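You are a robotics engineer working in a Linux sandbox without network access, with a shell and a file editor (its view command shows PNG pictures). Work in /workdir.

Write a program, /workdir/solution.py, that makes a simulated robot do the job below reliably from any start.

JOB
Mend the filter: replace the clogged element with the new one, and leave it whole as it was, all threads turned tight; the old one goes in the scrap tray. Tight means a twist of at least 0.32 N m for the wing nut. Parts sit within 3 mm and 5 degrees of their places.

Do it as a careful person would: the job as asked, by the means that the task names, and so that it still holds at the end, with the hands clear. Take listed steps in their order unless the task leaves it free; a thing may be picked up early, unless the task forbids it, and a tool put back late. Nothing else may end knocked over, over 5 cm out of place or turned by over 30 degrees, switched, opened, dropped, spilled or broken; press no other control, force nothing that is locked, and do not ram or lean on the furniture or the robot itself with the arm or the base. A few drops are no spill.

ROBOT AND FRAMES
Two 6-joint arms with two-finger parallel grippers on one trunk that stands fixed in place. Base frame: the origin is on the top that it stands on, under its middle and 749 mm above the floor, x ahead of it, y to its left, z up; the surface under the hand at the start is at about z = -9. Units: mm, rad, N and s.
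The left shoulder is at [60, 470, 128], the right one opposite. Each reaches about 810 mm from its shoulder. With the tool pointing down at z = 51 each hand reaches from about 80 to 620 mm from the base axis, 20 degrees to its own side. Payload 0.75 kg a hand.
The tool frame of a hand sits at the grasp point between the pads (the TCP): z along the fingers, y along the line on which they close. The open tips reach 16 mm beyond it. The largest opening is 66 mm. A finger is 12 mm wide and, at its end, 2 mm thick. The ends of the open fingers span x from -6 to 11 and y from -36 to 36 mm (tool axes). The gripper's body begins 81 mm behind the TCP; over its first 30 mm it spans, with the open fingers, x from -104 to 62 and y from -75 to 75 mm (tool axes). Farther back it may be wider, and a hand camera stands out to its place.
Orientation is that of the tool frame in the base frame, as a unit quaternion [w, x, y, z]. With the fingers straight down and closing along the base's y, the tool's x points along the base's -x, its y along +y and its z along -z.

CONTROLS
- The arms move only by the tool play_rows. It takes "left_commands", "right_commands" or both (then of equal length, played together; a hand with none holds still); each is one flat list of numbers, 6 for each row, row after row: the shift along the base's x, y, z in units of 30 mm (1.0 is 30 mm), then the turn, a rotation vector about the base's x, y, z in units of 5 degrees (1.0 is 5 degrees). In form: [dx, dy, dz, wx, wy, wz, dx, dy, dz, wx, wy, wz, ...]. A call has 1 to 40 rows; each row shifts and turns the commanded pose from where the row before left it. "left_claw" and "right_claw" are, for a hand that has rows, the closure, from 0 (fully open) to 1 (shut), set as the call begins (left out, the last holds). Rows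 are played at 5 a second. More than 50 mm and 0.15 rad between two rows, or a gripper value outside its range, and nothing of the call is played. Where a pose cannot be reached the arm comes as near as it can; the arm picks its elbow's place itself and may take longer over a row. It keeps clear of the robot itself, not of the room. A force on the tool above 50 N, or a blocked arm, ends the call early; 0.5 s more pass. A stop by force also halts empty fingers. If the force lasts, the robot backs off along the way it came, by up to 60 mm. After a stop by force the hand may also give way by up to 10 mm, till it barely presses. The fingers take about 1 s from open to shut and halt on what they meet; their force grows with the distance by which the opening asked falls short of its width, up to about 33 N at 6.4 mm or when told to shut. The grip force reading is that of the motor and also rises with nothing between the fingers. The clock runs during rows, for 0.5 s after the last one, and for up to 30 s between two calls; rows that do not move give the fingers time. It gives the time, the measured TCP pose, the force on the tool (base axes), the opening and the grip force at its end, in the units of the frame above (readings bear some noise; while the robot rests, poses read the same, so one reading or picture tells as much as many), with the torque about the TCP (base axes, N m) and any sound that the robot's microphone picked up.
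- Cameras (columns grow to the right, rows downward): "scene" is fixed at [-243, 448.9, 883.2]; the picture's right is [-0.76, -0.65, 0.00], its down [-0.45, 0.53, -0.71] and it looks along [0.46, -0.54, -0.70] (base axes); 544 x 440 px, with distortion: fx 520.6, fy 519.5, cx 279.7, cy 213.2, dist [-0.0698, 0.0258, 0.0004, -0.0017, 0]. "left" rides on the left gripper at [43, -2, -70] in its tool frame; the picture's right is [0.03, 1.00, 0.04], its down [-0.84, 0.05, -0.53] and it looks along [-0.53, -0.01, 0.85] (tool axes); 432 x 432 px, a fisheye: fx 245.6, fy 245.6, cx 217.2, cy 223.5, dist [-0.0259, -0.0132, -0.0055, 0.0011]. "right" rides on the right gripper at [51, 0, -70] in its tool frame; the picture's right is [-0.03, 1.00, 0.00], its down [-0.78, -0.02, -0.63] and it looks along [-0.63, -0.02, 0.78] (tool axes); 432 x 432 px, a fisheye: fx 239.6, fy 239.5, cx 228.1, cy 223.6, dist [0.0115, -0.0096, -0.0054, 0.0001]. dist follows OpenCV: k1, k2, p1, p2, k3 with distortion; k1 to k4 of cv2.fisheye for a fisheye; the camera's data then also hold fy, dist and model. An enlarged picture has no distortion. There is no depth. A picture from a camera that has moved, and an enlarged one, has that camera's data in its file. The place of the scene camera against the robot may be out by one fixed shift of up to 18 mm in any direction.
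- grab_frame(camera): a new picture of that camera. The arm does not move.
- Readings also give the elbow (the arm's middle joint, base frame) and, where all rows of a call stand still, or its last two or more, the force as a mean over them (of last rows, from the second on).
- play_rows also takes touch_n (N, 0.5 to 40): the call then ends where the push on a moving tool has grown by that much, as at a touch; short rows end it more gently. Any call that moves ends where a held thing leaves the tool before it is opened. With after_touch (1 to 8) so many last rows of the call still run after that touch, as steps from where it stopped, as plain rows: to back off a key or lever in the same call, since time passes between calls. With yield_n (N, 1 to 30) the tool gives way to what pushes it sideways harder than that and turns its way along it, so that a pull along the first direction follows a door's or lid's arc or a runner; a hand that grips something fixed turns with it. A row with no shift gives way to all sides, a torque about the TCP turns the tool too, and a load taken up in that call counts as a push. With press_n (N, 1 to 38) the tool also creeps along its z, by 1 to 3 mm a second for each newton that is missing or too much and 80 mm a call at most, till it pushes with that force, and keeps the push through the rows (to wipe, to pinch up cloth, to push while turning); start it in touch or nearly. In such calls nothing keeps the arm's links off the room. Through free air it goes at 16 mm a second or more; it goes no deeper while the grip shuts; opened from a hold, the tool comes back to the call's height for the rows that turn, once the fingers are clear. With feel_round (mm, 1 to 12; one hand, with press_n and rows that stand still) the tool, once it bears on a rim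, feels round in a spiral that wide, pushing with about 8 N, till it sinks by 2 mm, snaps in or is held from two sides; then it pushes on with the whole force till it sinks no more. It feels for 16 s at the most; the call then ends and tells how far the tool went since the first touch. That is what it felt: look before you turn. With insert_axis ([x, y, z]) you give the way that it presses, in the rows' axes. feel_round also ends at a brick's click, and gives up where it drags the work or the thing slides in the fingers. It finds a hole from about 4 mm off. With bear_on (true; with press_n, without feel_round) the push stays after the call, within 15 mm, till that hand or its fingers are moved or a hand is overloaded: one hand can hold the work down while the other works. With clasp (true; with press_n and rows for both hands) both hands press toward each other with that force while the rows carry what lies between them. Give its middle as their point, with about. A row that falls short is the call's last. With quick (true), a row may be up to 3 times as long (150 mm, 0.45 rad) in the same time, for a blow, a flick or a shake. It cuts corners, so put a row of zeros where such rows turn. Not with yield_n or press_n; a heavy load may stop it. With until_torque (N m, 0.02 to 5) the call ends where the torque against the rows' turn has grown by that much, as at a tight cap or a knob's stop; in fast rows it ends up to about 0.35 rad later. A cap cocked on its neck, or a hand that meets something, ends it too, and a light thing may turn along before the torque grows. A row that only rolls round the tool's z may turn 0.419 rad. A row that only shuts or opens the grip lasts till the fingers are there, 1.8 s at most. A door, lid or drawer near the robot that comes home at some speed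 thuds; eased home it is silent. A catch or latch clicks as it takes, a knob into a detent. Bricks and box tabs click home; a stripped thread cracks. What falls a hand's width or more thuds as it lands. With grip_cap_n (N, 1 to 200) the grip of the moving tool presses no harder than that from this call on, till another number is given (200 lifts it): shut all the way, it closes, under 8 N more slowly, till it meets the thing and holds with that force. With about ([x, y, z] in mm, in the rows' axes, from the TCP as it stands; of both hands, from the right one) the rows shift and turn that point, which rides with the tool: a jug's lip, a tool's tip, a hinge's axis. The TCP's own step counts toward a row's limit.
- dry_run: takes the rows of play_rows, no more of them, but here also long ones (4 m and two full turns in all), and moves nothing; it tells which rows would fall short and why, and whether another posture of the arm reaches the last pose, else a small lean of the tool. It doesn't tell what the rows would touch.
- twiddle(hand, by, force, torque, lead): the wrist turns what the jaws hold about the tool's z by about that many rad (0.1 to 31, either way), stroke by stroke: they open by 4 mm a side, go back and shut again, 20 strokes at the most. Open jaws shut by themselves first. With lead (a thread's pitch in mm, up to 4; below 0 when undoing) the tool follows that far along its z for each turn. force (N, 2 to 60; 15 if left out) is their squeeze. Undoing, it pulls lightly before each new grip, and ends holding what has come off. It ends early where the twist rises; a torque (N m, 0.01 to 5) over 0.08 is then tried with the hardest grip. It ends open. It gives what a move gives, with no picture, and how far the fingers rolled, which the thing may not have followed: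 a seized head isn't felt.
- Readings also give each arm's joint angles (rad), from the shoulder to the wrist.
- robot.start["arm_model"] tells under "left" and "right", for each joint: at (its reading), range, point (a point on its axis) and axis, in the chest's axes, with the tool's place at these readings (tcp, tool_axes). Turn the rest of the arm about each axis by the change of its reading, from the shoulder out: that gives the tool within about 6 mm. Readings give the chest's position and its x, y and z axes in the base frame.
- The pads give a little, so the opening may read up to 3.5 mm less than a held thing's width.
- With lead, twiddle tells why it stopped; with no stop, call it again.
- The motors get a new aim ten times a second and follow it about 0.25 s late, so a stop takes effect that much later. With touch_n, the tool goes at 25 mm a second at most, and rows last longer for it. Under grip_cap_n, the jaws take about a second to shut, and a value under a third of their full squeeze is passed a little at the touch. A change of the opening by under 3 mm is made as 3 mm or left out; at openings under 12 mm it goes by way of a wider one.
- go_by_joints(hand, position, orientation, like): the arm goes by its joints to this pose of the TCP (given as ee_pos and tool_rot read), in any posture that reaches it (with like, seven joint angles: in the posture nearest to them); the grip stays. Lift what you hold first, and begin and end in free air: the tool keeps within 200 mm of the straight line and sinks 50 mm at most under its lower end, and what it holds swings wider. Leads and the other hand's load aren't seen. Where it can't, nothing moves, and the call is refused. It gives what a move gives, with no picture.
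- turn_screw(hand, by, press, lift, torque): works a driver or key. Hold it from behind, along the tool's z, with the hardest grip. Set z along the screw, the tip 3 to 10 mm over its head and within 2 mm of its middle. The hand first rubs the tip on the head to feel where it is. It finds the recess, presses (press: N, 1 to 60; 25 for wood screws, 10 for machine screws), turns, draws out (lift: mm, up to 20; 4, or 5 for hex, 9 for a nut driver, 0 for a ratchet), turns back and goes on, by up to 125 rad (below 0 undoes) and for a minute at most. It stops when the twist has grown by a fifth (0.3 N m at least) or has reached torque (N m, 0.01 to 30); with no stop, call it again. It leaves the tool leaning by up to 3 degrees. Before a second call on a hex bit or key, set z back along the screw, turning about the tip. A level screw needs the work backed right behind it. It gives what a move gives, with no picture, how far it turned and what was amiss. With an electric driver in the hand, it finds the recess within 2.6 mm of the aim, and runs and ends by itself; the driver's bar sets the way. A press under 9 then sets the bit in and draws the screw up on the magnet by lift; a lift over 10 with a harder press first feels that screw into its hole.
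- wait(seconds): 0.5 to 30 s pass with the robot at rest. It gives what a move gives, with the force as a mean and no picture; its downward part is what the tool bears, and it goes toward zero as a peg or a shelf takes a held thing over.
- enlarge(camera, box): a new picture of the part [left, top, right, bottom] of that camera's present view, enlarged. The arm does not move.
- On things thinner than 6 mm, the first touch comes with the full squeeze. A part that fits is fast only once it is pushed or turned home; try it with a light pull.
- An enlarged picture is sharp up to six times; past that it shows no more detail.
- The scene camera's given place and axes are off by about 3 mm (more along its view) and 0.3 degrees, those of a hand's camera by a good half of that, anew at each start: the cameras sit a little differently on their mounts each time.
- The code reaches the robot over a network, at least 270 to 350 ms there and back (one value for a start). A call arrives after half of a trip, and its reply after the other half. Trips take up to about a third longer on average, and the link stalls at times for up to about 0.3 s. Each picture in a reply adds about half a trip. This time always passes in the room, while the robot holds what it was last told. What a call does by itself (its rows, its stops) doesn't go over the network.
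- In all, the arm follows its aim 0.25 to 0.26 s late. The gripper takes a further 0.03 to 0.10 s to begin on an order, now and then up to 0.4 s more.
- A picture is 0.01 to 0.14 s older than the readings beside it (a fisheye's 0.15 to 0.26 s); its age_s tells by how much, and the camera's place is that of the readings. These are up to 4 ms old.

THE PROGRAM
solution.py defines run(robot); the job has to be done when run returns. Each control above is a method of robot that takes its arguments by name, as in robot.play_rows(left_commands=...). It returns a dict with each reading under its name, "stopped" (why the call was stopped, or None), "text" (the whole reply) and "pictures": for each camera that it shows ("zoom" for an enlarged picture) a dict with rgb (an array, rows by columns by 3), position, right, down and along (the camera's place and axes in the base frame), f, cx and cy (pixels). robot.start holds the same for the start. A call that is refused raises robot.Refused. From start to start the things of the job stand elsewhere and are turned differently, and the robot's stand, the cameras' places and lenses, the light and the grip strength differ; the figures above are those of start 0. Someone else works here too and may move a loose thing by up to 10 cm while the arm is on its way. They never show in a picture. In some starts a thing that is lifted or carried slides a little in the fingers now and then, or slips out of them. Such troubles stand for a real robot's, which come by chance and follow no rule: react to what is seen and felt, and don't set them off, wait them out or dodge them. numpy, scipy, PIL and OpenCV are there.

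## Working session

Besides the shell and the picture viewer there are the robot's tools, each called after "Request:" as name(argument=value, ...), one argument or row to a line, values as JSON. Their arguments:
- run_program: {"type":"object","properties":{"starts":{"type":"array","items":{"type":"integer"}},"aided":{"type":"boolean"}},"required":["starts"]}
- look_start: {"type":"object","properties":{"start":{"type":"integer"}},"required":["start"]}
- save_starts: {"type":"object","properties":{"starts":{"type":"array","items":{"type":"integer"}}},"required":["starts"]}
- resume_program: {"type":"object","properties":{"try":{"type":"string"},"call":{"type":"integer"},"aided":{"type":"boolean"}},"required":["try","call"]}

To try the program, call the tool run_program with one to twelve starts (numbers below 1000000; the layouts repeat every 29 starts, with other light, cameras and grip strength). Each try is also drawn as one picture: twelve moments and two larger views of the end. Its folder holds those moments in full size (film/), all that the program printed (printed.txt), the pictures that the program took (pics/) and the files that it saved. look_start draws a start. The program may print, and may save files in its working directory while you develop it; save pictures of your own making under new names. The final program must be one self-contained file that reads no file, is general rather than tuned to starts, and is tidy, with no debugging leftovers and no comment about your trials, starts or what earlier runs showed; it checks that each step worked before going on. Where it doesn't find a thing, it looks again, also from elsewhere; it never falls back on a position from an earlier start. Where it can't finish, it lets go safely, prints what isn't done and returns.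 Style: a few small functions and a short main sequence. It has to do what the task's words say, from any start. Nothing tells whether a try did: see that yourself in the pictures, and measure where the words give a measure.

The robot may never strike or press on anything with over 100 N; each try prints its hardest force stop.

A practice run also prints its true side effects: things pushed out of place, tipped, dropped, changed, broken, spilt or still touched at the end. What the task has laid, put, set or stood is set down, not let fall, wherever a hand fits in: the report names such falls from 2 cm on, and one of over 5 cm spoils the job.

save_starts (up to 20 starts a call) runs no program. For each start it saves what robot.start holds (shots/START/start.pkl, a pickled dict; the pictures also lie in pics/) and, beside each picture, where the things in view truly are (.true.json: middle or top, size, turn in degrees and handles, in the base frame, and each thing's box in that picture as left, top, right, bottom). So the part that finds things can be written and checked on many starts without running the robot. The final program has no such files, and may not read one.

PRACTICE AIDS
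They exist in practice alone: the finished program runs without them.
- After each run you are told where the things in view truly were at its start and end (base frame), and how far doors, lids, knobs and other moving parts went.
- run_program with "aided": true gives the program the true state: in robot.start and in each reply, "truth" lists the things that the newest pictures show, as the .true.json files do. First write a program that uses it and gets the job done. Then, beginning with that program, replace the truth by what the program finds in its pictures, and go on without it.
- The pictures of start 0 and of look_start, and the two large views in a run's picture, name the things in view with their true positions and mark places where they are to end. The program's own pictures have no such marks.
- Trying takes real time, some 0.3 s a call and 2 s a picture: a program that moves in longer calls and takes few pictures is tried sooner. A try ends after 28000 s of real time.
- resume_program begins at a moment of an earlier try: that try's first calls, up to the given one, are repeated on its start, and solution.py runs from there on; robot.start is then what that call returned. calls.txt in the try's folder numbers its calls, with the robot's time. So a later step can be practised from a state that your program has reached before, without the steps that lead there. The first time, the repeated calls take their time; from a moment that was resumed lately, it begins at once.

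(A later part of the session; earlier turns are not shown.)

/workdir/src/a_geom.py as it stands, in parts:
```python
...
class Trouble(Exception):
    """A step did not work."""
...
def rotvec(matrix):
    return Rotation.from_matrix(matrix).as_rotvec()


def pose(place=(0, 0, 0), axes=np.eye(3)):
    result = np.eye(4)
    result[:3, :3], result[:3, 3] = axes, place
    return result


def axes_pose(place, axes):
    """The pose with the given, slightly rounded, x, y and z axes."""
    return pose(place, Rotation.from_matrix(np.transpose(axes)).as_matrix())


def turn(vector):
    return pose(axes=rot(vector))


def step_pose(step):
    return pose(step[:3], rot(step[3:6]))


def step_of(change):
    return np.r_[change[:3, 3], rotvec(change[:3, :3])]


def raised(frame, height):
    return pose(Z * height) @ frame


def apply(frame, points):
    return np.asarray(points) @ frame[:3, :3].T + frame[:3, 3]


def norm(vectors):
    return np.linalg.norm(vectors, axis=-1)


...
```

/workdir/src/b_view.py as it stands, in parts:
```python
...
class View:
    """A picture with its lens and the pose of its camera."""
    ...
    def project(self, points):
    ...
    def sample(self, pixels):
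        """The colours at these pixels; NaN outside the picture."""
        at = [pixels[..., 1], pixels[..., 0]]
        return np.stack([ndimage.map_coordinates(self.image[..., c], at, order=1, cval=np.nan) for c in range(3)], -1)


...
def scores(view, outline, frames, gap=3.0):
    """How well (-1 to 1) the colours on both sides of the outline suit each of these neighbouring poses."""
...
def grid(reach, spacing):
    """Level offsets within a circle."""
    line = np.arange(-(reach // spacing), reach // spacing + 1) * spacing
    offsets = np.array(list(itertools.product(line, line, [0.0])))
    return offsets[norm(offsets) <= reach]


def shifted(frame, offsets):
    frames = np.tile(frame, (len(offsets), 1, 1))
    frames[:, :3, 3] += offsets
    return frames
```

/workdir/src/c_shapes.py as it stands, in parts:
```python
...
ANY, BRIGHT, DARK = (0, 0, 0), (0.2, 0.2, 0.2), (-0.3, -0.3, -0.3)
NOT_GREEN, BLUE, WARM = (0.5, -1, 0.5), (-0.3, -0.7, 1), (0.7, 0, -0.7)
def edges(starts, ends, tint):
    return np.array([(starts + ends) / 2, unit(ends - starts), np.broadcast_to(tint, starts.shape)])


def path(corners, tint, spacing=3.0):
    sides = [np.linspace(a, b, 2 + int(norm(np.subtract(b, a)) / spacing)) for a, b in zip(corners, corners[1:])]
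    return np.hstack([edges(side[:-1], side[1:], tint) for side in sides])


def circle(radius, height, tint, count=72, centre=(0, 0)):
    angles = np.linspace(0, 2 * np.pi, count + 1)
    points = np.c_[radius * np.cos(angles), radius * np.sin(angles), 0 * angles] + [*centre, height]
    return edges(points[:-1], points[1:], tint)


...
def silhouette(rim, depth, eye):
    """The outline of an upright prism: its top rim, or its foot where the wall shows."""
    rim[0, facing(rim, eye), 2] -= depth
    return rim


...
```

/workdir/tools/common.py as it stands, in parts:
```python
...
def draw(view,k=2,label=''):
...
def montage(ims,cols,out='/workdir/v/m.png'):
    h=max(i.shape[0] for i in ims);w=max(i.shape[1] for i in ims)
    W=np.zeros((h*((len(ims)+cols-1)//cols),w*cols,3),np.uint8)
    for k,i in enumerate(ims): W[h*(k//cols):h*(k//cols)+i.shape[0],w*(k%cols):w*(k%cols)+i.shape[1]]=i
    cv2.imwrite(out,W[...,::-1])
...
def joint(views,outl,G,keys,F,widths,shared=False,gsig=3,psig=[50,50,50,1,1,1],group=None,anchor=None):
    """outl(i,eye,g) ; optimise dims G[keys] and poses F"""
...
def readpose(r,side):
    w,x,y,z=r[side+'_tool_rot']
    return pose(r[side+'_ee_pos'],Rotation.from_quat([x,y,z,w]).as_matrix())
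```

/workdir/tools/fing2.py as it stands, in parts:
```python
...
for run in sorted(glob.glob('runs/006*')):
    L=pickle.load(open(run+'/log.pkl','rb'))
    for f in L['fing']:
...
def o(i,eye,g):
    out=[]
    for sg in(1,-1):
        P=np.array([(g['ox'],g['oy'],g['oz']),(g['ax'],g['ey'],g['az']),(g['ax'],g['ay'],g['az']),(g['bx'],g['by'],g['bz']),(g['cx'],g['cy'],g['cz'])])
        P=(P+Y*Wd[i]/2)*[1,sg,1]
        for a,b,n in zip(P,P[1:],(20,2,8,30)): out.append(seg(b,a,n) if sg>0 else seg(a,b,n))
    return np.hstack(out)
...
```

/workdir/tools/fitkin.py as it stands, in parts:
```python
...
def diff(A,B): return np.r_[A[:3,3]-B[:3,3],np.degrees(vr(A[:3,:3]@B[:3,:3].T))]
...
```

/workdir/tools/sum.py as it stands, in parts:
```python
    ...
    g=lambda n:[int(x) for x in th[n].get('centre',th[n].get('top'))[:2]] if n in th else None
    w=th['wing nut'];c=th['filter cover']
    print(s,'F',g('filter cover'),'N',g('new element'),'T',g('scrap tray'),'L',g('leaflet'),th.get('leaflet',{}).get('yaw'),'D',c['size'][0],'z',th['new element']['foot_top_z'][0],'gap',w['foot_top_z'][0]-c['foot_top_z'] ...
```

View /workdir/v/m.png

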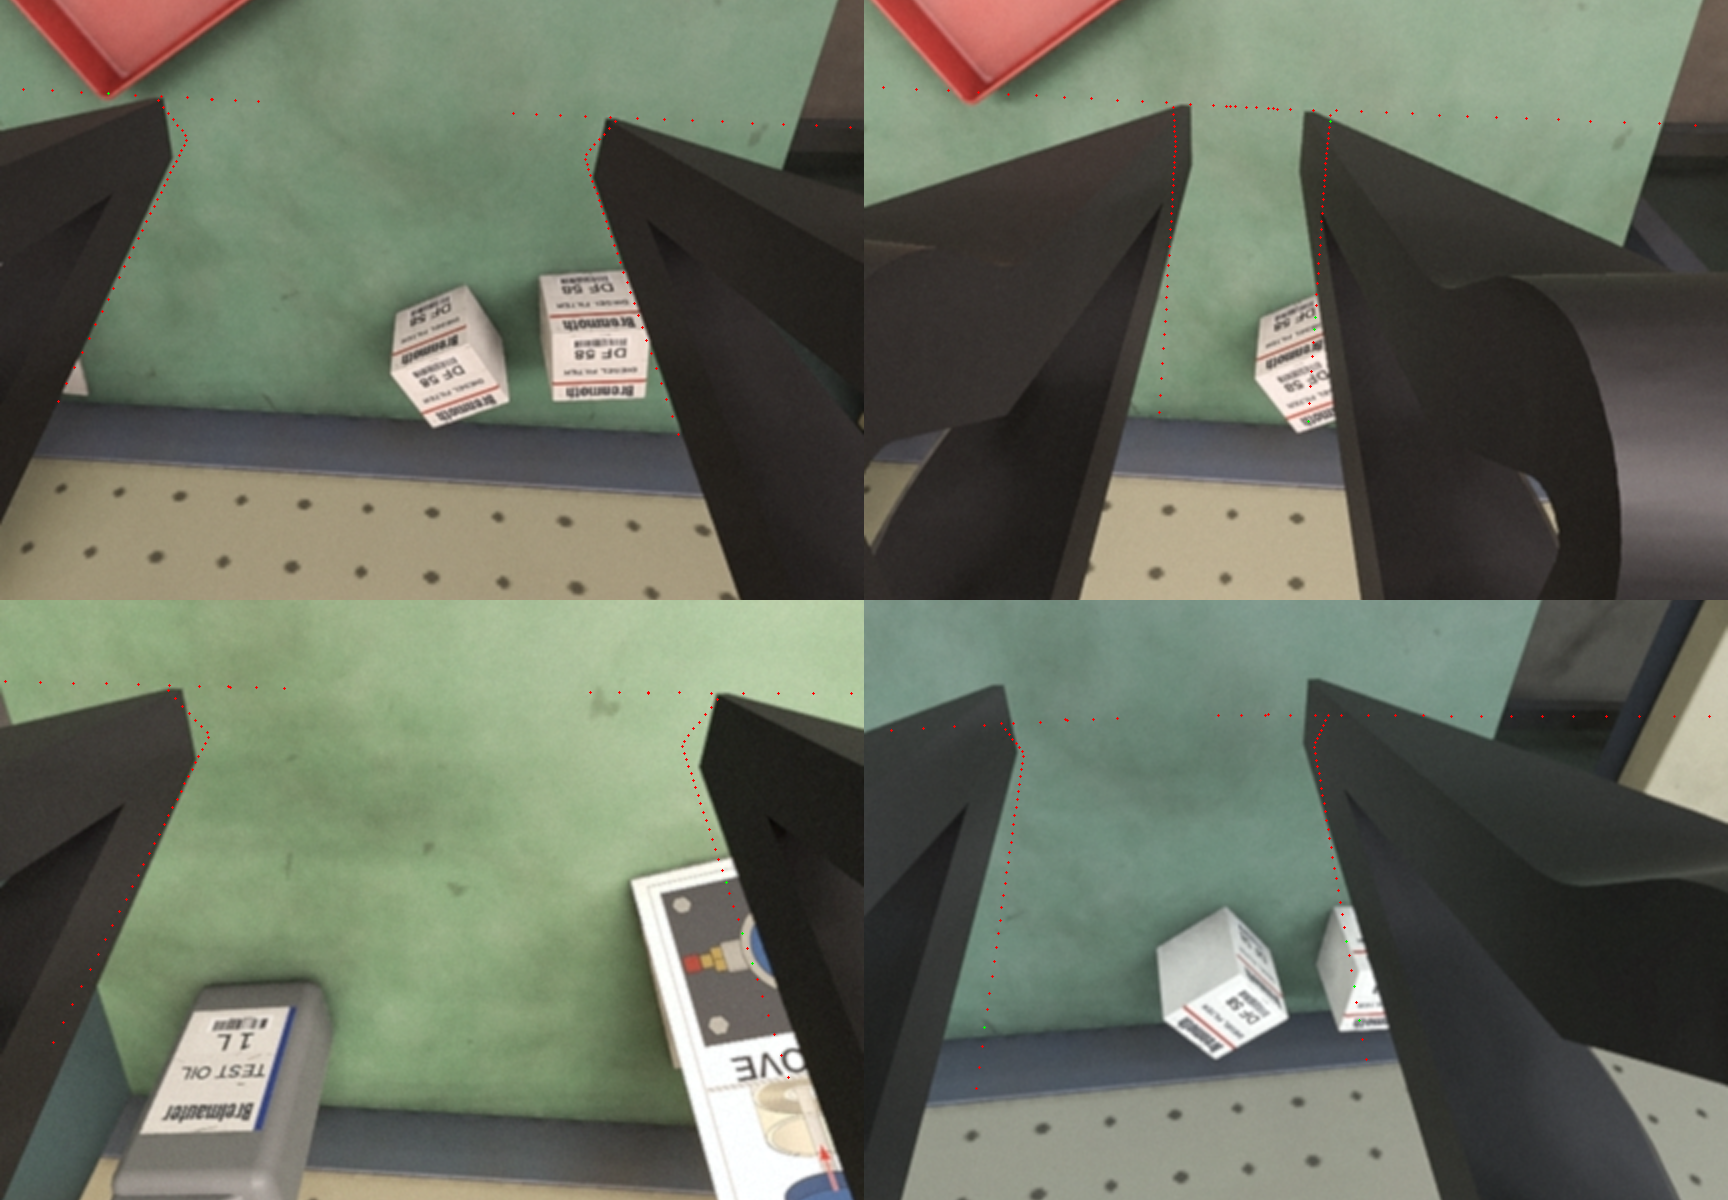

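```bash
cd /workdir; sed -i 's/if sg>0 else/if sg<0 else/' tools/fing2.py; python3 tools/fing2.py
cat > tools/kin2.py <<'E'
exec(open('tools/common.py').read())
def chain(M,q):
    T=pose((0,0,128.));out=[]
    for a,p,at,x in zip(M['axis'],M['point'],M['at'],q):
        out.append((apply(T,p),T[:3,:3]@a))
        R=rot(np.array(a)*(x-at));T=T@pose(p-R@p,R)
    return T@axes_pose(M['tcp'],M['tool_axes']),out
def levers(M,q):
    T,J=chain(M,q)
    ms=[(1,(J[1][0]+J[3][0])/2,.8),(3,(J[3][0]+J[5][0])/2,.75),(6,apply(T,[-10,0,-130]),.7)]
    return np.array([sum(m*np.cross(c-p,-Z)@a for k,c,m in ms if k>=j) for j,(p,a) in enumerate(J)])*9.81e-3
mounts=pickle.load(open('v/mounts.pkl','rb'));k=0
for run in sorted(glob.glob('runs/006*')):
    D=pickle.load(open(run+'/obs.pkl','rb'));c=D['truth']['filter cover'];ne=D['truth']['new element']
    strue=(c['foot_top_z'][1]-ne['foot_top_z'][0])/134
    F0=pose([*c['centre'][:2],ne['foot_top_z'][0]],rot(Z*np.radians(c['yaw'])))
    for side in('left','right'):
        M=D['model'][side];O=[o for o in D['obs'] if o['side']==side and o['s']>.55];mt=mounts[k];k+=1
        for o in O: o['q']=np.array(o['r'][side+'_joint angles']);o['g']=levers(M,o['q']);o['T']=readpose(o['r'],side);o['fix']=inv(chain(M,o['q'])[0])@o['T']
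        for mode in(0,1,2):
            def res(x,raw=False):
                out=[]
                for o in O:
                    T=chain(M,o['q']+x[:7]+x[7:14]*o['g'])[0]@o['fix']
                    S=o['seen'].copy();S[:3,3]*=1+x[14]
                    Tv=F0@turn(Z*x[15])@inv(S)@inv(step_pose(x[16:22])@mt)
                    Tv[:3,3]+=x[22:25]
                    out.append(np.r_[Tv[:3,3]-T[:3,3],np.degrees(rotvec(Tv[:3,:3]@T[:3,:3].T))])
                out=np.array(out)
                return out if raw else np.r_[(out/[.3,.3,.3,.08,.08,.08]).ravel(),x[:7]/.1,x[7:14]/(.1 if mode else 1e-6),x[15]/.005,x[16:19]/(2 if mode==2 else .01),x[19:22]/(.003),x[22:25]/.3]
            s=least_squares(res,np.zeros(25),method='lm');x=s.x
            print(run[9:],side[0],mode,'dq',np.degrees(x[[0,1,3,4,5,6]]),'flex',np.degrees(x[[8,10,11,12,13]]) if mode else '','s %.3f'%((1+x[14])/strue),x[16:19] if mode==2 else '','rms',res(x,True).std(0))
E
python3 tools/kin2.py | sed 's/  */ /g'
```

```text
median px 0.23 {'ox': 12.88, 'oy': 10.46, 'oz': -5.0, 'ax': 8.99, 'ay': -0.05, 'az': 14.88, 'ey': 1.5, 'bx': -0.8, 'by': -0.16, 'bz': 14.62, 'cx': -17.16, 'cy': 4.42, 'cz': -30.0}
[[-2.6   0.06  4.44  0.03  0.11 -0.15]
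 [ 0.96 -2.74 -3.22  0.28 -0.1   0.22]
 [-0.71  2.39 -1.97 -0.05  0.06  0.14]
 [-1.68 -1.6   1.53  0.03 -0.07  0.11]
 [ 1.32 -1.79 -1.7  -0.23 -0.02 -0.16]
 [-0.31 -2.    1.33 -0.11  0.    0.16]
 [ 0.36  0.35 -0.13  0.05 -0.01  0.09]
 [-0.1  -1.09  0.8   0.09  0.02  0.01]
 [-0.78  0.42  1.59 -0.12 -0.04  0.01]
 [-1.03 -1.74 -1.07  0.23 -0.05  0.09]
 [ 2.8   0.42 -0.71 -0.04  0.1  -0.25]
 [ 1.71  0.01 -0.82  0.08  0.01  0.16]]
start0 l 0 dq [ 1.31 0.62 -0.78 -3.67 -0.14 1.31] flex s 1.012 rms [0.36 0.3 0.27 0.07 0.1 0.08]
start0 l 1 dq [ 1.3 0.89 -1.56 -3.65 -0.23 1.32] flex [-0.02 0.21 -1.19 -0.29 -0.65] s 1.009 rms [0.28 0.29 0.23 0.06 0.1 0.07]
start0 l 2 dq [ 1.27 0.9 -1.64 -3.6 -0.13 1.29] flex [-0.03 0.28 -0.36 -0.41 -0.98] s 1.006 [-1.36 -0.21 0.88] rms [0.27 0.21 0.21 0.06 0.09 0.07]
start0 r 0 dq [-0.14 0.86 -1.29 -2.16 3.01 -4.36] flex s 1.014 rms [0.35 0.38 0.72 0.09 0.08 0.06]
start0 r 1 dq [-0.14 1.39 -6.26 -2.16 3.29 -4.36] flex [-0.04 1.36 -0.18 -1.24 2.22] s 1.015 rms [0.45 0.42 0.32 0.09 0.06 0.05]
start0 r 2 dq [-0.16 1.21 -7.61 -2.17 3.38 -4.37] flex [-0.01 1.75 0.15 -1.21 1.69] s 1.011 [-0.27 0.29 1.62] rms [0.4 0.37 0.33 0.09 0.06 0.06]
start13 l 0 dq [-0.71 -0.33 -0.04 1.99 0.26 -1.31] flex s 1.009 rms [0.26 0.2 0.18 0.05 0.08 0.05]
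start13 l 1 dq [-0.71 -0.32 0.66 1.98 0.24 -1.32] flex [-0.01 -0.19 0.08 -0.01 0.04] s 1.008 rms [0.26 0.19 0.17 0.06 0.07 0.05]
start13 l 2 dq [-0.74 -0.36 0.71 1.98 0.22 -1.31] flex [-0.01 -0.2 0.17 0.02 0.37] s 1.007 [ 0.04 -0.28 0.56] rms [0.25 0.19 0.17 0.06 0.07 0.05]
start13 r 0 dq [-0.15 -0.34 0.19 -0.82 0.36 -2.27] flex s 1.012 rms [0.31 0.25 0.39 0.12 0.08 0.04]
start13 r 1 dq [-0.17 -0.1 -2.14 -0.79 0.48 -2.35] flex [-0. 0.61 -0.29 0.14 -1.16] s 1.013 rms [0.27 0.28 0.33 0.08 0.08 0.05]
start13 r 2 dq [-0.19 -0.1 -1.58 -0.77 0.44 -2.33] flex [-0.01 0.47 0.16 0.26 -1.82] s 1.009 [-0.55 0.26 1.13] rms [0.25 0.24 0.33 0.07 0.08 0.05]
start18 l 0 dq [-0.53 0.05 -0.07 1.15 0.26 0.66] flex s 1.000 rms [0.21 0.22 0.19 0.08 0.05 0.05]
start18 l 1 dq [-0.53 0.19 0.2 1.16 0.2 0.64] flex [-0.01 -0.09 -0.08 0.15 -1.23] s 0.999 rms [0.21 0.22 0.18 0.08 0.05 0.05]
start18 l 2 dq [-0.52 0.11 0.12 1.16 0.19 0.65] flex [-0.01 -0.05 0.09 0.18 -0.88] s 0.998 [-0.17 0.18 0.65] rms [0.21 0.19 0.19 0.08 0.05 0.05]
start18 r 0 dq [ 0.28 0.64 -0.88 -1.67 1.86 -4.16] flex s 1.006 rms [0.21 0.38 0.32 0.1 0.06 0.06]
start18 r 1 dq [ 0.26 1.1 -2.1 -1.64 1.9 -4.27] flex [-0.03 0.28 -0.38 0.3 -0.52] s 1.005 rms [0.19 0.4 0.2 0.06 0.05 0.05]
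start18 r 2 dq [ 0.25 1.11 -1.57 -1.63 1.81 -4.26] flex [-0.04 0.14 -0.12 0.53 -0.85] s 0.998 [-0.31 0.2 1.84] rms [0.16 0.34 0.18 0.05 0.05 0.05]
start28 l 0 dq [ 1.23 0.83 -0.64 -3.46 0.23 1.82] flex s 1.007 rms [0.32 0.22 0.43 0.07 0.08 0.07]
start28 l 1 dq [ 1.23 1.25 -3.08 -3.44 0.27 1.83] flex [-0.02 0.64 -1.13 -0.37 0.86] s 1.005 rms [0.29 0.24 0.2 0.05 0.07 0.07]
start28 l 2 dq [ 1.2 1.25 -2.91 -3.43 0.29 1.82] flex [-0.03 0.6 -0.56 -0.32 1.25] s 1.004 [-0.35 -0.22 0.18] rms [0.29 0.23 0.19 0.06 0.07 0.07]
start28 r 0 dq [ 0.72 0.53 -0.52 -1.86 0.25 -1.15] flex s 1.007 rms [0.19 0.18 0.21 0.1 0.07 0.07]
start28 r 1 dq [ 0.72 0.64 -1.24 -1.85 0.21 -1.12] flex [-0. 0.17 0.27 0.56 -0.94] s 1.007 rms [0.19 0.2 0.18 0.08 0.06 0.07]
start28 r 2 dq [ 0.73 0.59 -1.14 -1.85 0.16 -1.13] flex [-0. 0.17 0.42 0.66 -1. ] s 1.004 [-0.13 -0.03 1.19] rms [0.17 0.15 0.18 0.07 0.06 0.07]
start5 l 0 dq [ 1.93 1.33 -1.19 -5.03 0.42 -0.47] flex s 1.005 rms [0.27 0.23 0.42 0.1 0.07 0.05]
start5 l 1 dq [ 1.92 1.94 -2.28 -5.01 0.32 -0.47] flex [-0.05 0.27 -1.24 -0.33 1.13] s 1.001 rms [0.24 0.24 0.2 0.08 0.08 0.04]
start5 l 2 dq [ 1.9 1.89 -2.19 -5.01 0.32 -0.47] flex [-0.05 0.25 -0.84 -0.26 1.46] s 1.000 [-0.26 -0.17 0.45] rms [0.24 0.23 0.2 0.08 0.08 0.04]
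start5 r 0 dq [-1.1 0.4 -0.43 1.79 1.54 -0.61] flex s 1.003 rms [0.3 0.13 0.24 0.1 0.1 0.06]
start5 r 1 dq [-1.08 0.87 -0.75 1.76 1.49 -0.55] flex [-0.04 0.04 -0.48 0.31 -6.08] s 1.001 rms [0.21 0.13 0.18 0.05 0.07 0.06]
start5 r 2 dq [-1.09 0.78 -0.59 1.76 1.42 -0.58] flex [-0.04 0.03 0.17 0.46 -4.95] s 0.995 [-0.44 0.04 1.7 ] rms [0.12 0.13 0.13 0.05 0.07 0.06]
start9 l 0 dq [ 1.46 0.01 0.26 -1.45 -2.7 1.36] flex s 1.000 rms [0.2 0.28 0.39 0.09 0.08 0.07]
start9 l 1 dq [ 1.48 -0.32 2.14 -1.51 -2.66 1.41] flex [ 0.03 -0.52 0.62 0.13 4.34] s 1.002 rms [0.22 0.28 0.2 0.1 0.07 0.07]
start9 l 2 dq [ 1.45 -0.42 2.12 -1.5 -2.76 1.42] flex [ 0.04 -0.5 0.56 0.35 4.56] s 1.001 [ 0.44 -0.3 0.98] rms [0.22 0.27 0.2 0.1 0.06 0.07]
start9 r 0 dq [-1.59 -0.65 0.05 4.9 -0.19 -0.96] flex s 1.008 rms [0.35 0.19 0.68 0.14 0.07 0.06]
start9 r 1 dq [-1.6 -1. 2.65 4.91 -0.36 -0.93] flex [ 0.02 -0.72 0.57 1.15 1.41] s 1.009 rms [0.47 0.28 0.6 0.15 0.07 0.06]
start9 r 2 dq [-1.62 -1.1 3.87 4.91 -0.59 -1.02] flex [ 0.02 -0.99 1.28 1.68 -0.25] s 0.993 [-0.85 -0.19 4.53] rms [0.27 0.36 0.49 0.12 0.08 0.06]
```

```bash
cd /workdir
cat >> src/c_shapes.py <<'E'


def fingers_outline(width):
    finger = np.add([(12.2, 10.46, -4.1), (8.3, 1.5, 15.75), (8.3, -0.05, 15.75), (-1.5, -0.16, 15.5),
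                     (-17.85, 4.42, -29.1)], Y * width / 2)
    both = np.hstack([path(finger, DARK, 1), path(finger[::-1] * [1, -1, 1], DARK, 1)])
    return lambda eye: both


def cover_outline(eye):
    return silhouette(circle(29, 8.9, BLUE, 120), 8.9, eye)
E
cat > src/d_arm.py <<'E'


# ---------------------------------------------------------------- arms

DOWN = np.diag([-1.0, 1.0, -1.0])
TIP = 16.0
LINK_WEIGHTS = 7.8, 7.4, 6.9


class Arm:
    """One arm, driven in true poses: it corrects for its joints' offsets, sag and friction."""

    def __init__(self, robot, side):
        self.robot, self.side = robot, side
        self.model = {key: np.array(value) for key, value in robot.start["arm_model"][side].items()}
        self.chest = pose(robot.start["chest position"])
        self.shoulder = apply(self.chest, self.model["point"][1])
        self.errors = np.zeros(14)
        self.joints = self.model["at"]
        self.note(robot.start)
        self.aim = self.joints
        self.bias = np.zeros(7)
        self.friction = np.array([5, 11, 0, 5, 4, 4, 7]) * 1e-3
        self.mount = inv(self.tool) @ View(robot.start["pictures"][side]).camera

    def chain(self, joints):
        """The tool's pose, and a point on each joint's axis and that axis."""
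        frames = [self.chest]
        for point, axes in zip(self.model["point"], rot(self.model["axis"] * (joints - self.model["at"])[:, None])):
            frames.append(frames[-1] @ pose(point - axes @ point, axes))
        points = np.array([apply(f, p) for f, p in zip(frames, self.model["point"])])
        axes = np.array([f[:3, :3] @ a for f, a in zip(frames, self.model["axis"])])
        return frames[-1] @ axes_pose(self.model["tcp"], self.model["tool_axes"]), points, axes

    def bend(self, joints):
        """By how much the joints truly stand off these readings."""
        tool, points, axes = self.chain(joints)
        middles = points[[1, 3]].mean(0), points[[3, 5]].mean(0), apply(tool, (-10, 0, -130))
        load = sum((np.cross(middle - points, -Z * weight) * axes).sum(1) * (np.arange(7) <= last)
                   for middle, weight, last in zip(middles, LINK_WEIGHTS, (1, 3, 6)))
        return self.errors[:7] + self.errors[7:] * load / 1000

    def true_pose(self, joints):
        return self.chain(joints + self.bend(joints))[0]

    def solve(self, target, joints):
        """The joint angles near the given ones that put the chain's tool at the target."""
        for _ in range(30):
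            tool, points, axes = self.chain(joints)
            miss = np.r_[target[:3, 3] - tool[:3, 3], 200 * rotvec(target[:3, :3] @ tool[:3, :3].T)]
            if norm(miss) < 0.01:
                return joints
            step = np.linalg.lstsq(np.c_[np.cross(axes, tool[:3, 3] - points), 200 * axes].T, miss, rcond=1e-6)[0]
            joints = joints + step * min(1, 0.3 / np.abs(step).max())
        raise Trouble(f"the {self.side} arm does not reach {target[:3, 3].round()}")

    def note(self, reply):
        w, x, y, z = reply[self.side + "_tool_rot"]
        self.joints = self.solve(pose(reply[self.side + "_ee_pos"], Rotation.from_quat([x, y, z, w]).as_matrix()),
                                 self.joints)
        self.tool = self.true_pose(self.joints)
        self.width = reply[self.side + "_width"]
        self.twist = reply[self.side + "_ft_torque"][2]
        self.reply = reply

    def play(self, aims, **options):
        """Sends the motors through these joint angles, one to a row."""
        poses = [self.chain(aim)[0] for aim in [self.aim, *aims]]
        rows = [np.r_[(b - a)[:3, 3] / 30, np.degrees(rotvec(b[:3, :3] @ a[:3, :3].T)) / 5]
                for a, b in zip(poses, poses[1:])]
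        for first in range(0, len(rows), 40):
            commands = {self.side + "_commands": np.ravel(rows[first:first + 40]).tolist()}
            self.note(self.robot.play_rows(**commands, **options))
            if self.reply["stopped"]:
                self.aim = self.joints
                raise Trouble(f"the {self.side} arm was stopped: {self.reply['stopped']}")
        self.aim = aims[-1]

    def follow(self, course, free=True):
        """Moves through these joint readings, leading each joint by its friction; learns that lead in free air."""
        ways = np.tanh(np.diff([self.joints, *course], axis=0) * len(course) / 0.0007)
        aims = list(course + self.bias + ways * self.friction)
        share = 0.15 if np.abs(course[-1] - self.joints).max() > 0.04 else 0.5
        self.play(aims + aims[-1:] * 2)
        if free:
            lag = np.clip(course[-1] - self.joints, -0.02, 0.02) * np.abs(ways[-1])
            self.bias = self.bias + (1 - share) * lag
            self.friction = np.clip(self.friction + share * lag * ways[-1], 0, 0.025)

    def move(self, target, pace=25.0, free=True):
        """Moves the tool straight to a pose, by at most pace a row."""
        shift, swing = (target - self.tool)[:3, 3], rotvec(target[:3, :3] @ self.tool[:3, :3].T)
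        count = 1 + int(max(norm(shift), 200 * norm(swing)) / pace)
        course = [self.joints]
        for part in np.arange(1, count + 1) / count:
            between = pose(self.tool[:3, 3] + part * shift, rot(part * swing) @ self.tool[:3, :3])
            true = self.solve(between, course[-1])
            course.append(true - self.bend(true - self.bend(true)))
        self.follow(np.array(course[1:]), free)

    def settle(self, target, pace=25.0, within=0.4):
        """Moves to a pose in free air and corrects till the tool is there."""
        for _ in range(8):
            self.move(target, pace)
            swing = norm(rotvec(target[:3, :3] @ self.tool[:3, :3].T))
            if norm((target - self.tool)[:3, 3] * [1, 1, 0.5]) < within and swing < 0.02 * within:
                return

    def claw(self, closure):
        self.play([self.aim] * 3, **{self.side + "_claw": closure})

    def hand(self, place, yaw=0.0, lean=0.0):
        """The pose with the fingers down, turned by yaw from the arm's heading and leaning outward."""
        heading = np.arctan2(*(place - self.shoulder)[1::-1])
        return pose(place, rot(Z * (heading + yaw)) @ rot(-Y * lean) @ DOWN)

    def reaches(self, tool):
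        wrist = apply(tool, (0, 0, -200)) - self.shoulder
        return norm(wrist) < 588 and norm(wrist[:2]) > 170

    def look(self, points=None):
        """A picture of the hand's camera, enlarged onto these points if any are given."""
        if points is None:
            view = View(self.robot.grab_frame(camera=self.side)["pictures"][self.side])
        else:
            whole = View(self.robot.start["pictures"][self.side])
            whole.camera = self.tool @ self.mount
            pixels, size = whole.project(points), len(whole.image)
            half = np.clip(np.ptp(pixels, axis=0).max() / 2, 36, 120)
            middle = np.clip((pixels.min(0) + pixels.max(0)) / 2, half, size - half)
            box = np.r_[middle - half, middle + half].astype(int).tolist()
            view = View(self.robot.enlarge(camera=self.side, box=box)["pictures"]["zoom"])
        view.camera = self.tool @ self.mount
        return view
E
cat > src/e_cal.py <<'E'


# ---------------------------------------------------------------- finding the filter, calibrating on it

def hull(frame, radius, low, high):
    """Points round an upright cylinder."""
    return apply(frame, np.vstack([circle(radius, height, ANY, 12)[0] for height in (low, high)]))


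def measure_mount(arm):
    """Corrects the camera's place on the hand by where it shows the fingers."""
    view = arm.look(hull(arm.tool, 40, -10, TIP))
    seen, _, share = fit(view, fingers_outline(arm.width), arm.tool, [2.5] * 3 + [0.003] * 3)
    print('mount', share, step_of(inv(arm.tool) @ seen))  # DEBUG
    if share > 0.6:
        arm.mount = inv(seen) @ view.camera
    return share > 0.6


def spot_filter(view, guess, reach, tilt):
    """The likeliest pose of the whole filter near a guess, as fit returns it."""
    covers = shifted(raised(guess, 120), grid(reach, 3.5))
    marks, found = scores(view, cover_outline, covers), []
    for _ in range(1 + int(reach / 80)):
        best = covers[marks.argmax()]
        marks[norm((covers - best)[:, :3, 3]) < 40] = -1
        cover = fit(view, cover_outline, best, [20, 20, 10, 0.01, 0.01, 0.01])[0]
        yaws = np.array([pose(-120 * Z, rot(Z * yaw)) for yaw in np.arange(-20, 20) * np.pi / 40])
        bases = np.vstack([cover @ turn(lean) @ yaws for lean in grid(tilt, 0.025)])
        base = bases[scores(view, base_outline, bases).argmax()]
        found.append(fit(view, filter_outline, base, [20, 20, 30, 0.05, 0.05, 0.2]))
    return max(found, key=lambda result: result[2])


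def calibrate(arms, sightings, base):
    """Fits the arms' errors to their sightings of the filter; returns its pose, its scale and the misfit."""
    def unpack(values):
        for arm, errors in zip(arms, values[5:].reshape(2, 14)):
            arm.errors = errors
        return pose(values[:3]) @ base @ turn(Z * values[3]), 1 + values[4]

    def misfits(values):
        frame, scale = unpack(values)
        cameras = [step_of(inv(arm.true_pose(joints) @ arm.mount) @ frame @ pose(seen[:3, 3] * scale, seen[:3, :3]))
                   for arm, joints, seen in sightings]
        return np.r_[np.ravel(np.divide(cameras, [0.3] * 3 + [0.0013] * 3)), values / spread]

    joint_spread = [0.02, 0.015, 1, 0.03, 0.06, 0.06, 0.06, 1, 0.002, 1, 0.008, 0.01, 0.01, 0.01]
    spread = np.array([30, 30, 15, 0.2, 0.1] + joint_spread * 2)
    result = least_squares(misfits, np.zeros(33), x_scale=spread, loss="soft_l1", f_scale=2, max_nfev=25)
    return *unpack(result.x), np.sqrt(np.mean(result.fun[:-33] ** 2))


def within_reach(arm, place, yaw=0.0, lean=0.0):
    """A pose of the hand at this place, leaning more and turned less if the arm is too short otherwise."""
    for more in np.linspace(0, 1, 21):
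        tool = arm.hand(place, yaw * (1 - 0.7 * more), lean + more * (1.2 - lean))
        if arm.reaches(tool):
            return tool
    raise Trouble(f"the {arm.side} arm does not reach {np.round(place)}")


def rest(arm):
    """Takes the hand up and out of the way, where it looks over the table."""
    arm.move(arm.hand(arm.shoulder * [1, 0.75, 0] + [190, 0, 330]))


VIEWPOINTS = (((-10, 0, 250), 0, 0), ((-30, 45, 225), -0.7, 0), ((-90, 0, 225), 0, 0.35),
              ((-30, -45, 225), 0.7, 0), ((5, 0, 210), 0.3, 0), ((-5, 0, 205), -0.3, 0))


def sight_filter(arm, base):
    """Looks at the filter from several sides; returns the joints and the camera's pose against it for each."""
    sightings, guess = [], base
    for offset, yaw, lean in VIEWPOINTS:
        place = base[:3, 3] + arm.hand(base[:3, 3])[:3, :3] @ DOWN @ offset
        arm.settle(within_reach(arm, place, yaw, lean), within=3)
        view = arm.look(np.vstack([hull(guess, 95, 0, 0), hull(guess, 40, 130, 130)]))
        seen, _, share = spot_filter(view, guess, 60, 0.16)
        print('sight', arm.side, share, seen[:3, 3])  # DEBUG
        if share > 0.55:
            sightings.append((arm, arm.joints, inv(seen) @ view.camera))
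            guess = pose(seen[:3, 3], base[:3, :3])
    return sightings
E
cat > tools/t_spot.py <<'E'
exec(open('tools/common.py').read())
import time
for s in range(40):
    d=pickle.load(open(f'shots/{s}/start.pkl','rb'))
    th={t['name']:t for c in ['scene','right','left'] for t in json.load(open(f'shots/{s}/pics/000_{c}.true.json'))['things']}
    o=[];t0=time.time()
    for c in('scene','right','left'):
        F,_,sh=spot_filter(View(d['pictures'][c]),pose((250,0,0)),330,.01 if c=='scene' else .16)
        o.append('%.2f %3.0f'%(sh,norm(apply(F,Z*120)[:2]-th['filter cover']['centre'][:2])))
    print(s,' | '.join(o),'%.1f'%(time.time()-t0),end='\n' if s%2 else '      ')
E
python3 tools/t_spot.py
```

```text
0 0.80  35 | 0.92  14 | 0.13 270 4.6      1 0.67  25 | 0.94   9 | 0.86  13 4.2
2 0.82  37 | 0.98  18 | 0.98  14 4.2      3 0.86  22 | 0.98   7 | 0.12 481 4.3
4 0.49  25 | 0.93  11 | 0.98   7 4.2      5 0.92  11 | 0.91   9 | 0.83  20 4.3
6 0.89  10 | 0.97   7 | 0.97  18 4.0      7 0.84   8 | 0.20 400 | 0.29 253 4.1
8 0.84   9 | 0.99  16 | 0.19 192 4.5      9 0.86  86 | 0.98  25 | 0.22 162 4.4
10 0.78  53 | 0.95  17 | 0.99  12 4.3      11 0.93  36 | 1.00  15 | 0.28 230 4.2
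12 0.92  57 | 0.97   4 | 0.33 327 4.0      13 0.89  33 | 0.97   9 | 0.97   9 4.3
14 0.91  51 | 0.91  15 | 0.31 334 4.1      15 0.96  16 | 0.98  12 | 0.20 313 4.1
16 0.99  12 | 0.98   7 | 0.12 345 4.1      17 0.93  26 | 0.87  20 | 0.95  16 3.9
18 0.55  56 | 0.98  23 | 0.98  13 3.9      19 0.77  33 | 0.86  17 | 0.06 342 3.8
20 0.86   8 | 0.96  11 | 0.98  17 4.0      21 0.93  40 | 0.99   9 | 0.35 348 3.8
22 0.90  20 | 0.98  20 | 0.97  16 3.9      23 0.84  55 | 0.97   8 | 0.98   8 3.7
24 0.83  61 | 0.28 254 | 1.00   9 3.8      25 0.92  65 | 0.80  30 | 0.19 281 3.9
26 0.91  23 | 0.99   7 | 0.99   7 3.9      27 0.81  22 | 0.98   6 | 0.98  13 3.8
28 0.78  42 | 0.25 213 | 0.94  27 4.0      29 0.88  15 | 0.88  12 | 0.24 342 3.8
30 0.77  35 | 0.97   8 | 0.14 224 3.8      31 0.92  28 | 0.97  18 | 0.98  18 3.9
32 0.87  21 | 0.70  11 | 0.07 376 3.9      33 0.87  45 | 0.95   9 | 0.98   8 4.1
34 0.93   4 | 0.96   9 | 0.97  17 3.9      35 0.82  27 | 0.99   8 | 0.40 331 4.4
36 0.81  12 | 0.59  14 | 0.54   3 4.1      37 0.84  17 | 0.99  17 | 0.11 306 3.9
38 0.89  73 | 0.98  15 | 0.93  29 4.4      39 0.84  50 | 0.96  21 | 0.34 358 4.2
```

```bash
cd /workdir; cat > tools/nut0.py <<'E'
exec(open('tools/common.py').read())
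ims=[]
for run in sorted(glob.glob('runs/006*')):
    D=pickle.load(open(run+'/obs.pkl','rb'));L=pickle.load(open(run+'/log.pkl','rb'));tr=D['truth']
    yaw=np.radians(tr['wing nut']['yaw']-tr['filter cover']['yaw']);N=pose(Z*134,rot(Z*yaw))
    c=[]
    for o,l in zip(D['obs'],L['log']):
        v=View(l['zoom']);v.camera=inv(N)@inv(o['seen']);e=v.camera[:3,3]
        a=v.project(np.array([[0,0,0],[1,0,0],[0,0,1.]]));a=a[1:]-a[0]
        if o['s']>.7:c.append((abs(np.linalg.det(a)),v,e))
    c.sort(key=lambda x:-x[0])
    for _,v,e in c[:1]:
        x,z=np.meshgrid(np.arange(-30,30,.1),np.arange(32,-8,-.1))
        im=np.nan_to_num(v.sample(v.project(np.stack([x,0*x+2*np.sign(e[1]),z],-1)))).astype(np.uint8)
        im[20::50,::4]=255;im[::4,::50]=255;im[320,::2]=(255,0,0)
        cv2.putText(im,run+' yaw %.0f'%np.degrees(yaw),(4,14),0,.5,(255,255,0),1);ims.append(im)
montage(ims,3)
E
python3 tools/nut0.py
```

```text
(no output)
```

View /workdir/v/m.png

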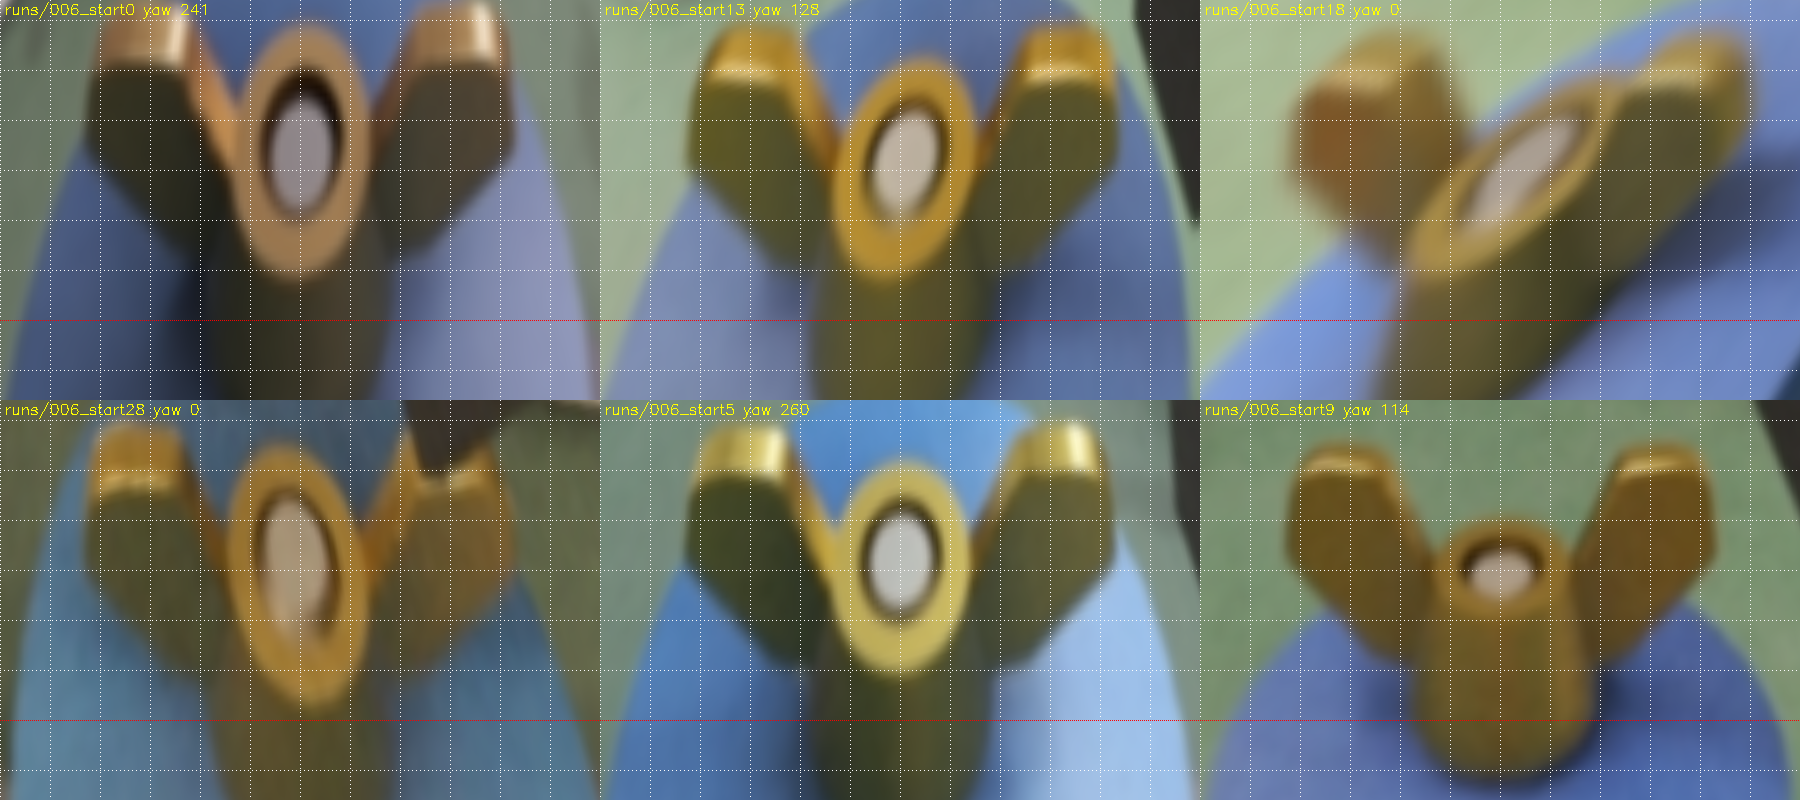

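```bash
cd /workdir; cat > tools/nut1.py <<'E'
exec(open('tools/common.py').read())
views=[];gr=[];F=[]
for k,run in enumerate(sorted(glob.glob('runs/006*'))):
    D=pickle.load(open(run+'/obs.pkl','rb'));L=pickle.load(open(run+'/log.pkl','rb'));tr=D['truth']
    yaw=np.radians(tr['wing nut']['yaw']-tr['filter cover']['yaw']);F.append(pose(Z*(134+[2.3,.7,0,0,1,2][k]),rot(Z*yaw)))
    for o,l in zip(D['obs'],L['log']):
        v=View(l['zoom']);v.camera=inv(o['seen']);e=v.camera[:3,3]-Z*146
        if o['s']>.7 and e[2]>norm(e[:2])*1.1: views.append(v);gr.append(k)
print(len(views))
G=dict(R=7,h=12,r=4,t=2,x0=7.5,x1=11.5,z1=22,x2=13,z2=24,x3=20,z3=23)
B=(.7,.1,-.6)
def seg(a,b,n): s=np.linspace(a,b,n);return edges(s[:-1],s[1:],B)
def o(i,eye,g):
    pr=np.array([(g['x0'],-g['t'],13),(g['x1'],-g['t'],g['z1']),(g['x2'],-g['t'],g['z2']),(g['x3'],-g['t'],g['z3'])])
    w=np.vstack([pr,pr[::-1]*[1,-1,1]])
    hole=circle(g['r'],g['h'],-np.array(B),24)
    return np.hstack([circle(g['R'],g['h'],B,36),hole]+[seg(a,b,n) for s in(1,-1) for ww in [w*[s,s,1]] for a,b,n in zip(ww,ww[1:],(6,2,6,4,6,2,6))])
joint(views,o,G,['R','r','t','x0','x1','z2','x3','z3'],F,[3,2,2,1.5,1,1,1,1],group=gr,psig=[1,1,1,1e-5,1e-5,.1])
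print(np.array([f[:3,3] for f in F]))
ims=[]
for v in views[::len(views)//8][:8]:
    u=(v.project(Z*150)*3).astype(int);ims.append(draw(v,3)[max(0,u[1]-190):u[1]+190,max(0,u[0]-190):u[0]+190])
montage(ims,4)
G=dict(r=3.2,z=145.5)
joint(views,lambda i,e,g:circle(g['r'],g['z'],(0,.2,.4),24),G,['r','z'],[np.eye(4)],[2,1,1,1],shared=True,psig=[1e-6]*6)
E
python3 tools/nut1.py
```

```text
90
median px 0.187 {'R': 7.1, 'h': 12.0, 'r': 4.24, 't': 1.85, 'x0': 7.62, 'x1': 12.24, 'z1': 22.0, 'x2': 13.0, 'z2': 22.95, 'x3': 20.56, 'z3': 22.34}
[[  0.07   0.06 136.24]
 [  0.06   0.11 134.78]
 [  0.13   0.06 134.15]
 [  0.04   0.07 133.89]
 [  0.     0.07 134.97]
 [ -0.01   0.02 135.78]]
median px 0.158 {'r': 2.97, 'z': 146.91}
```

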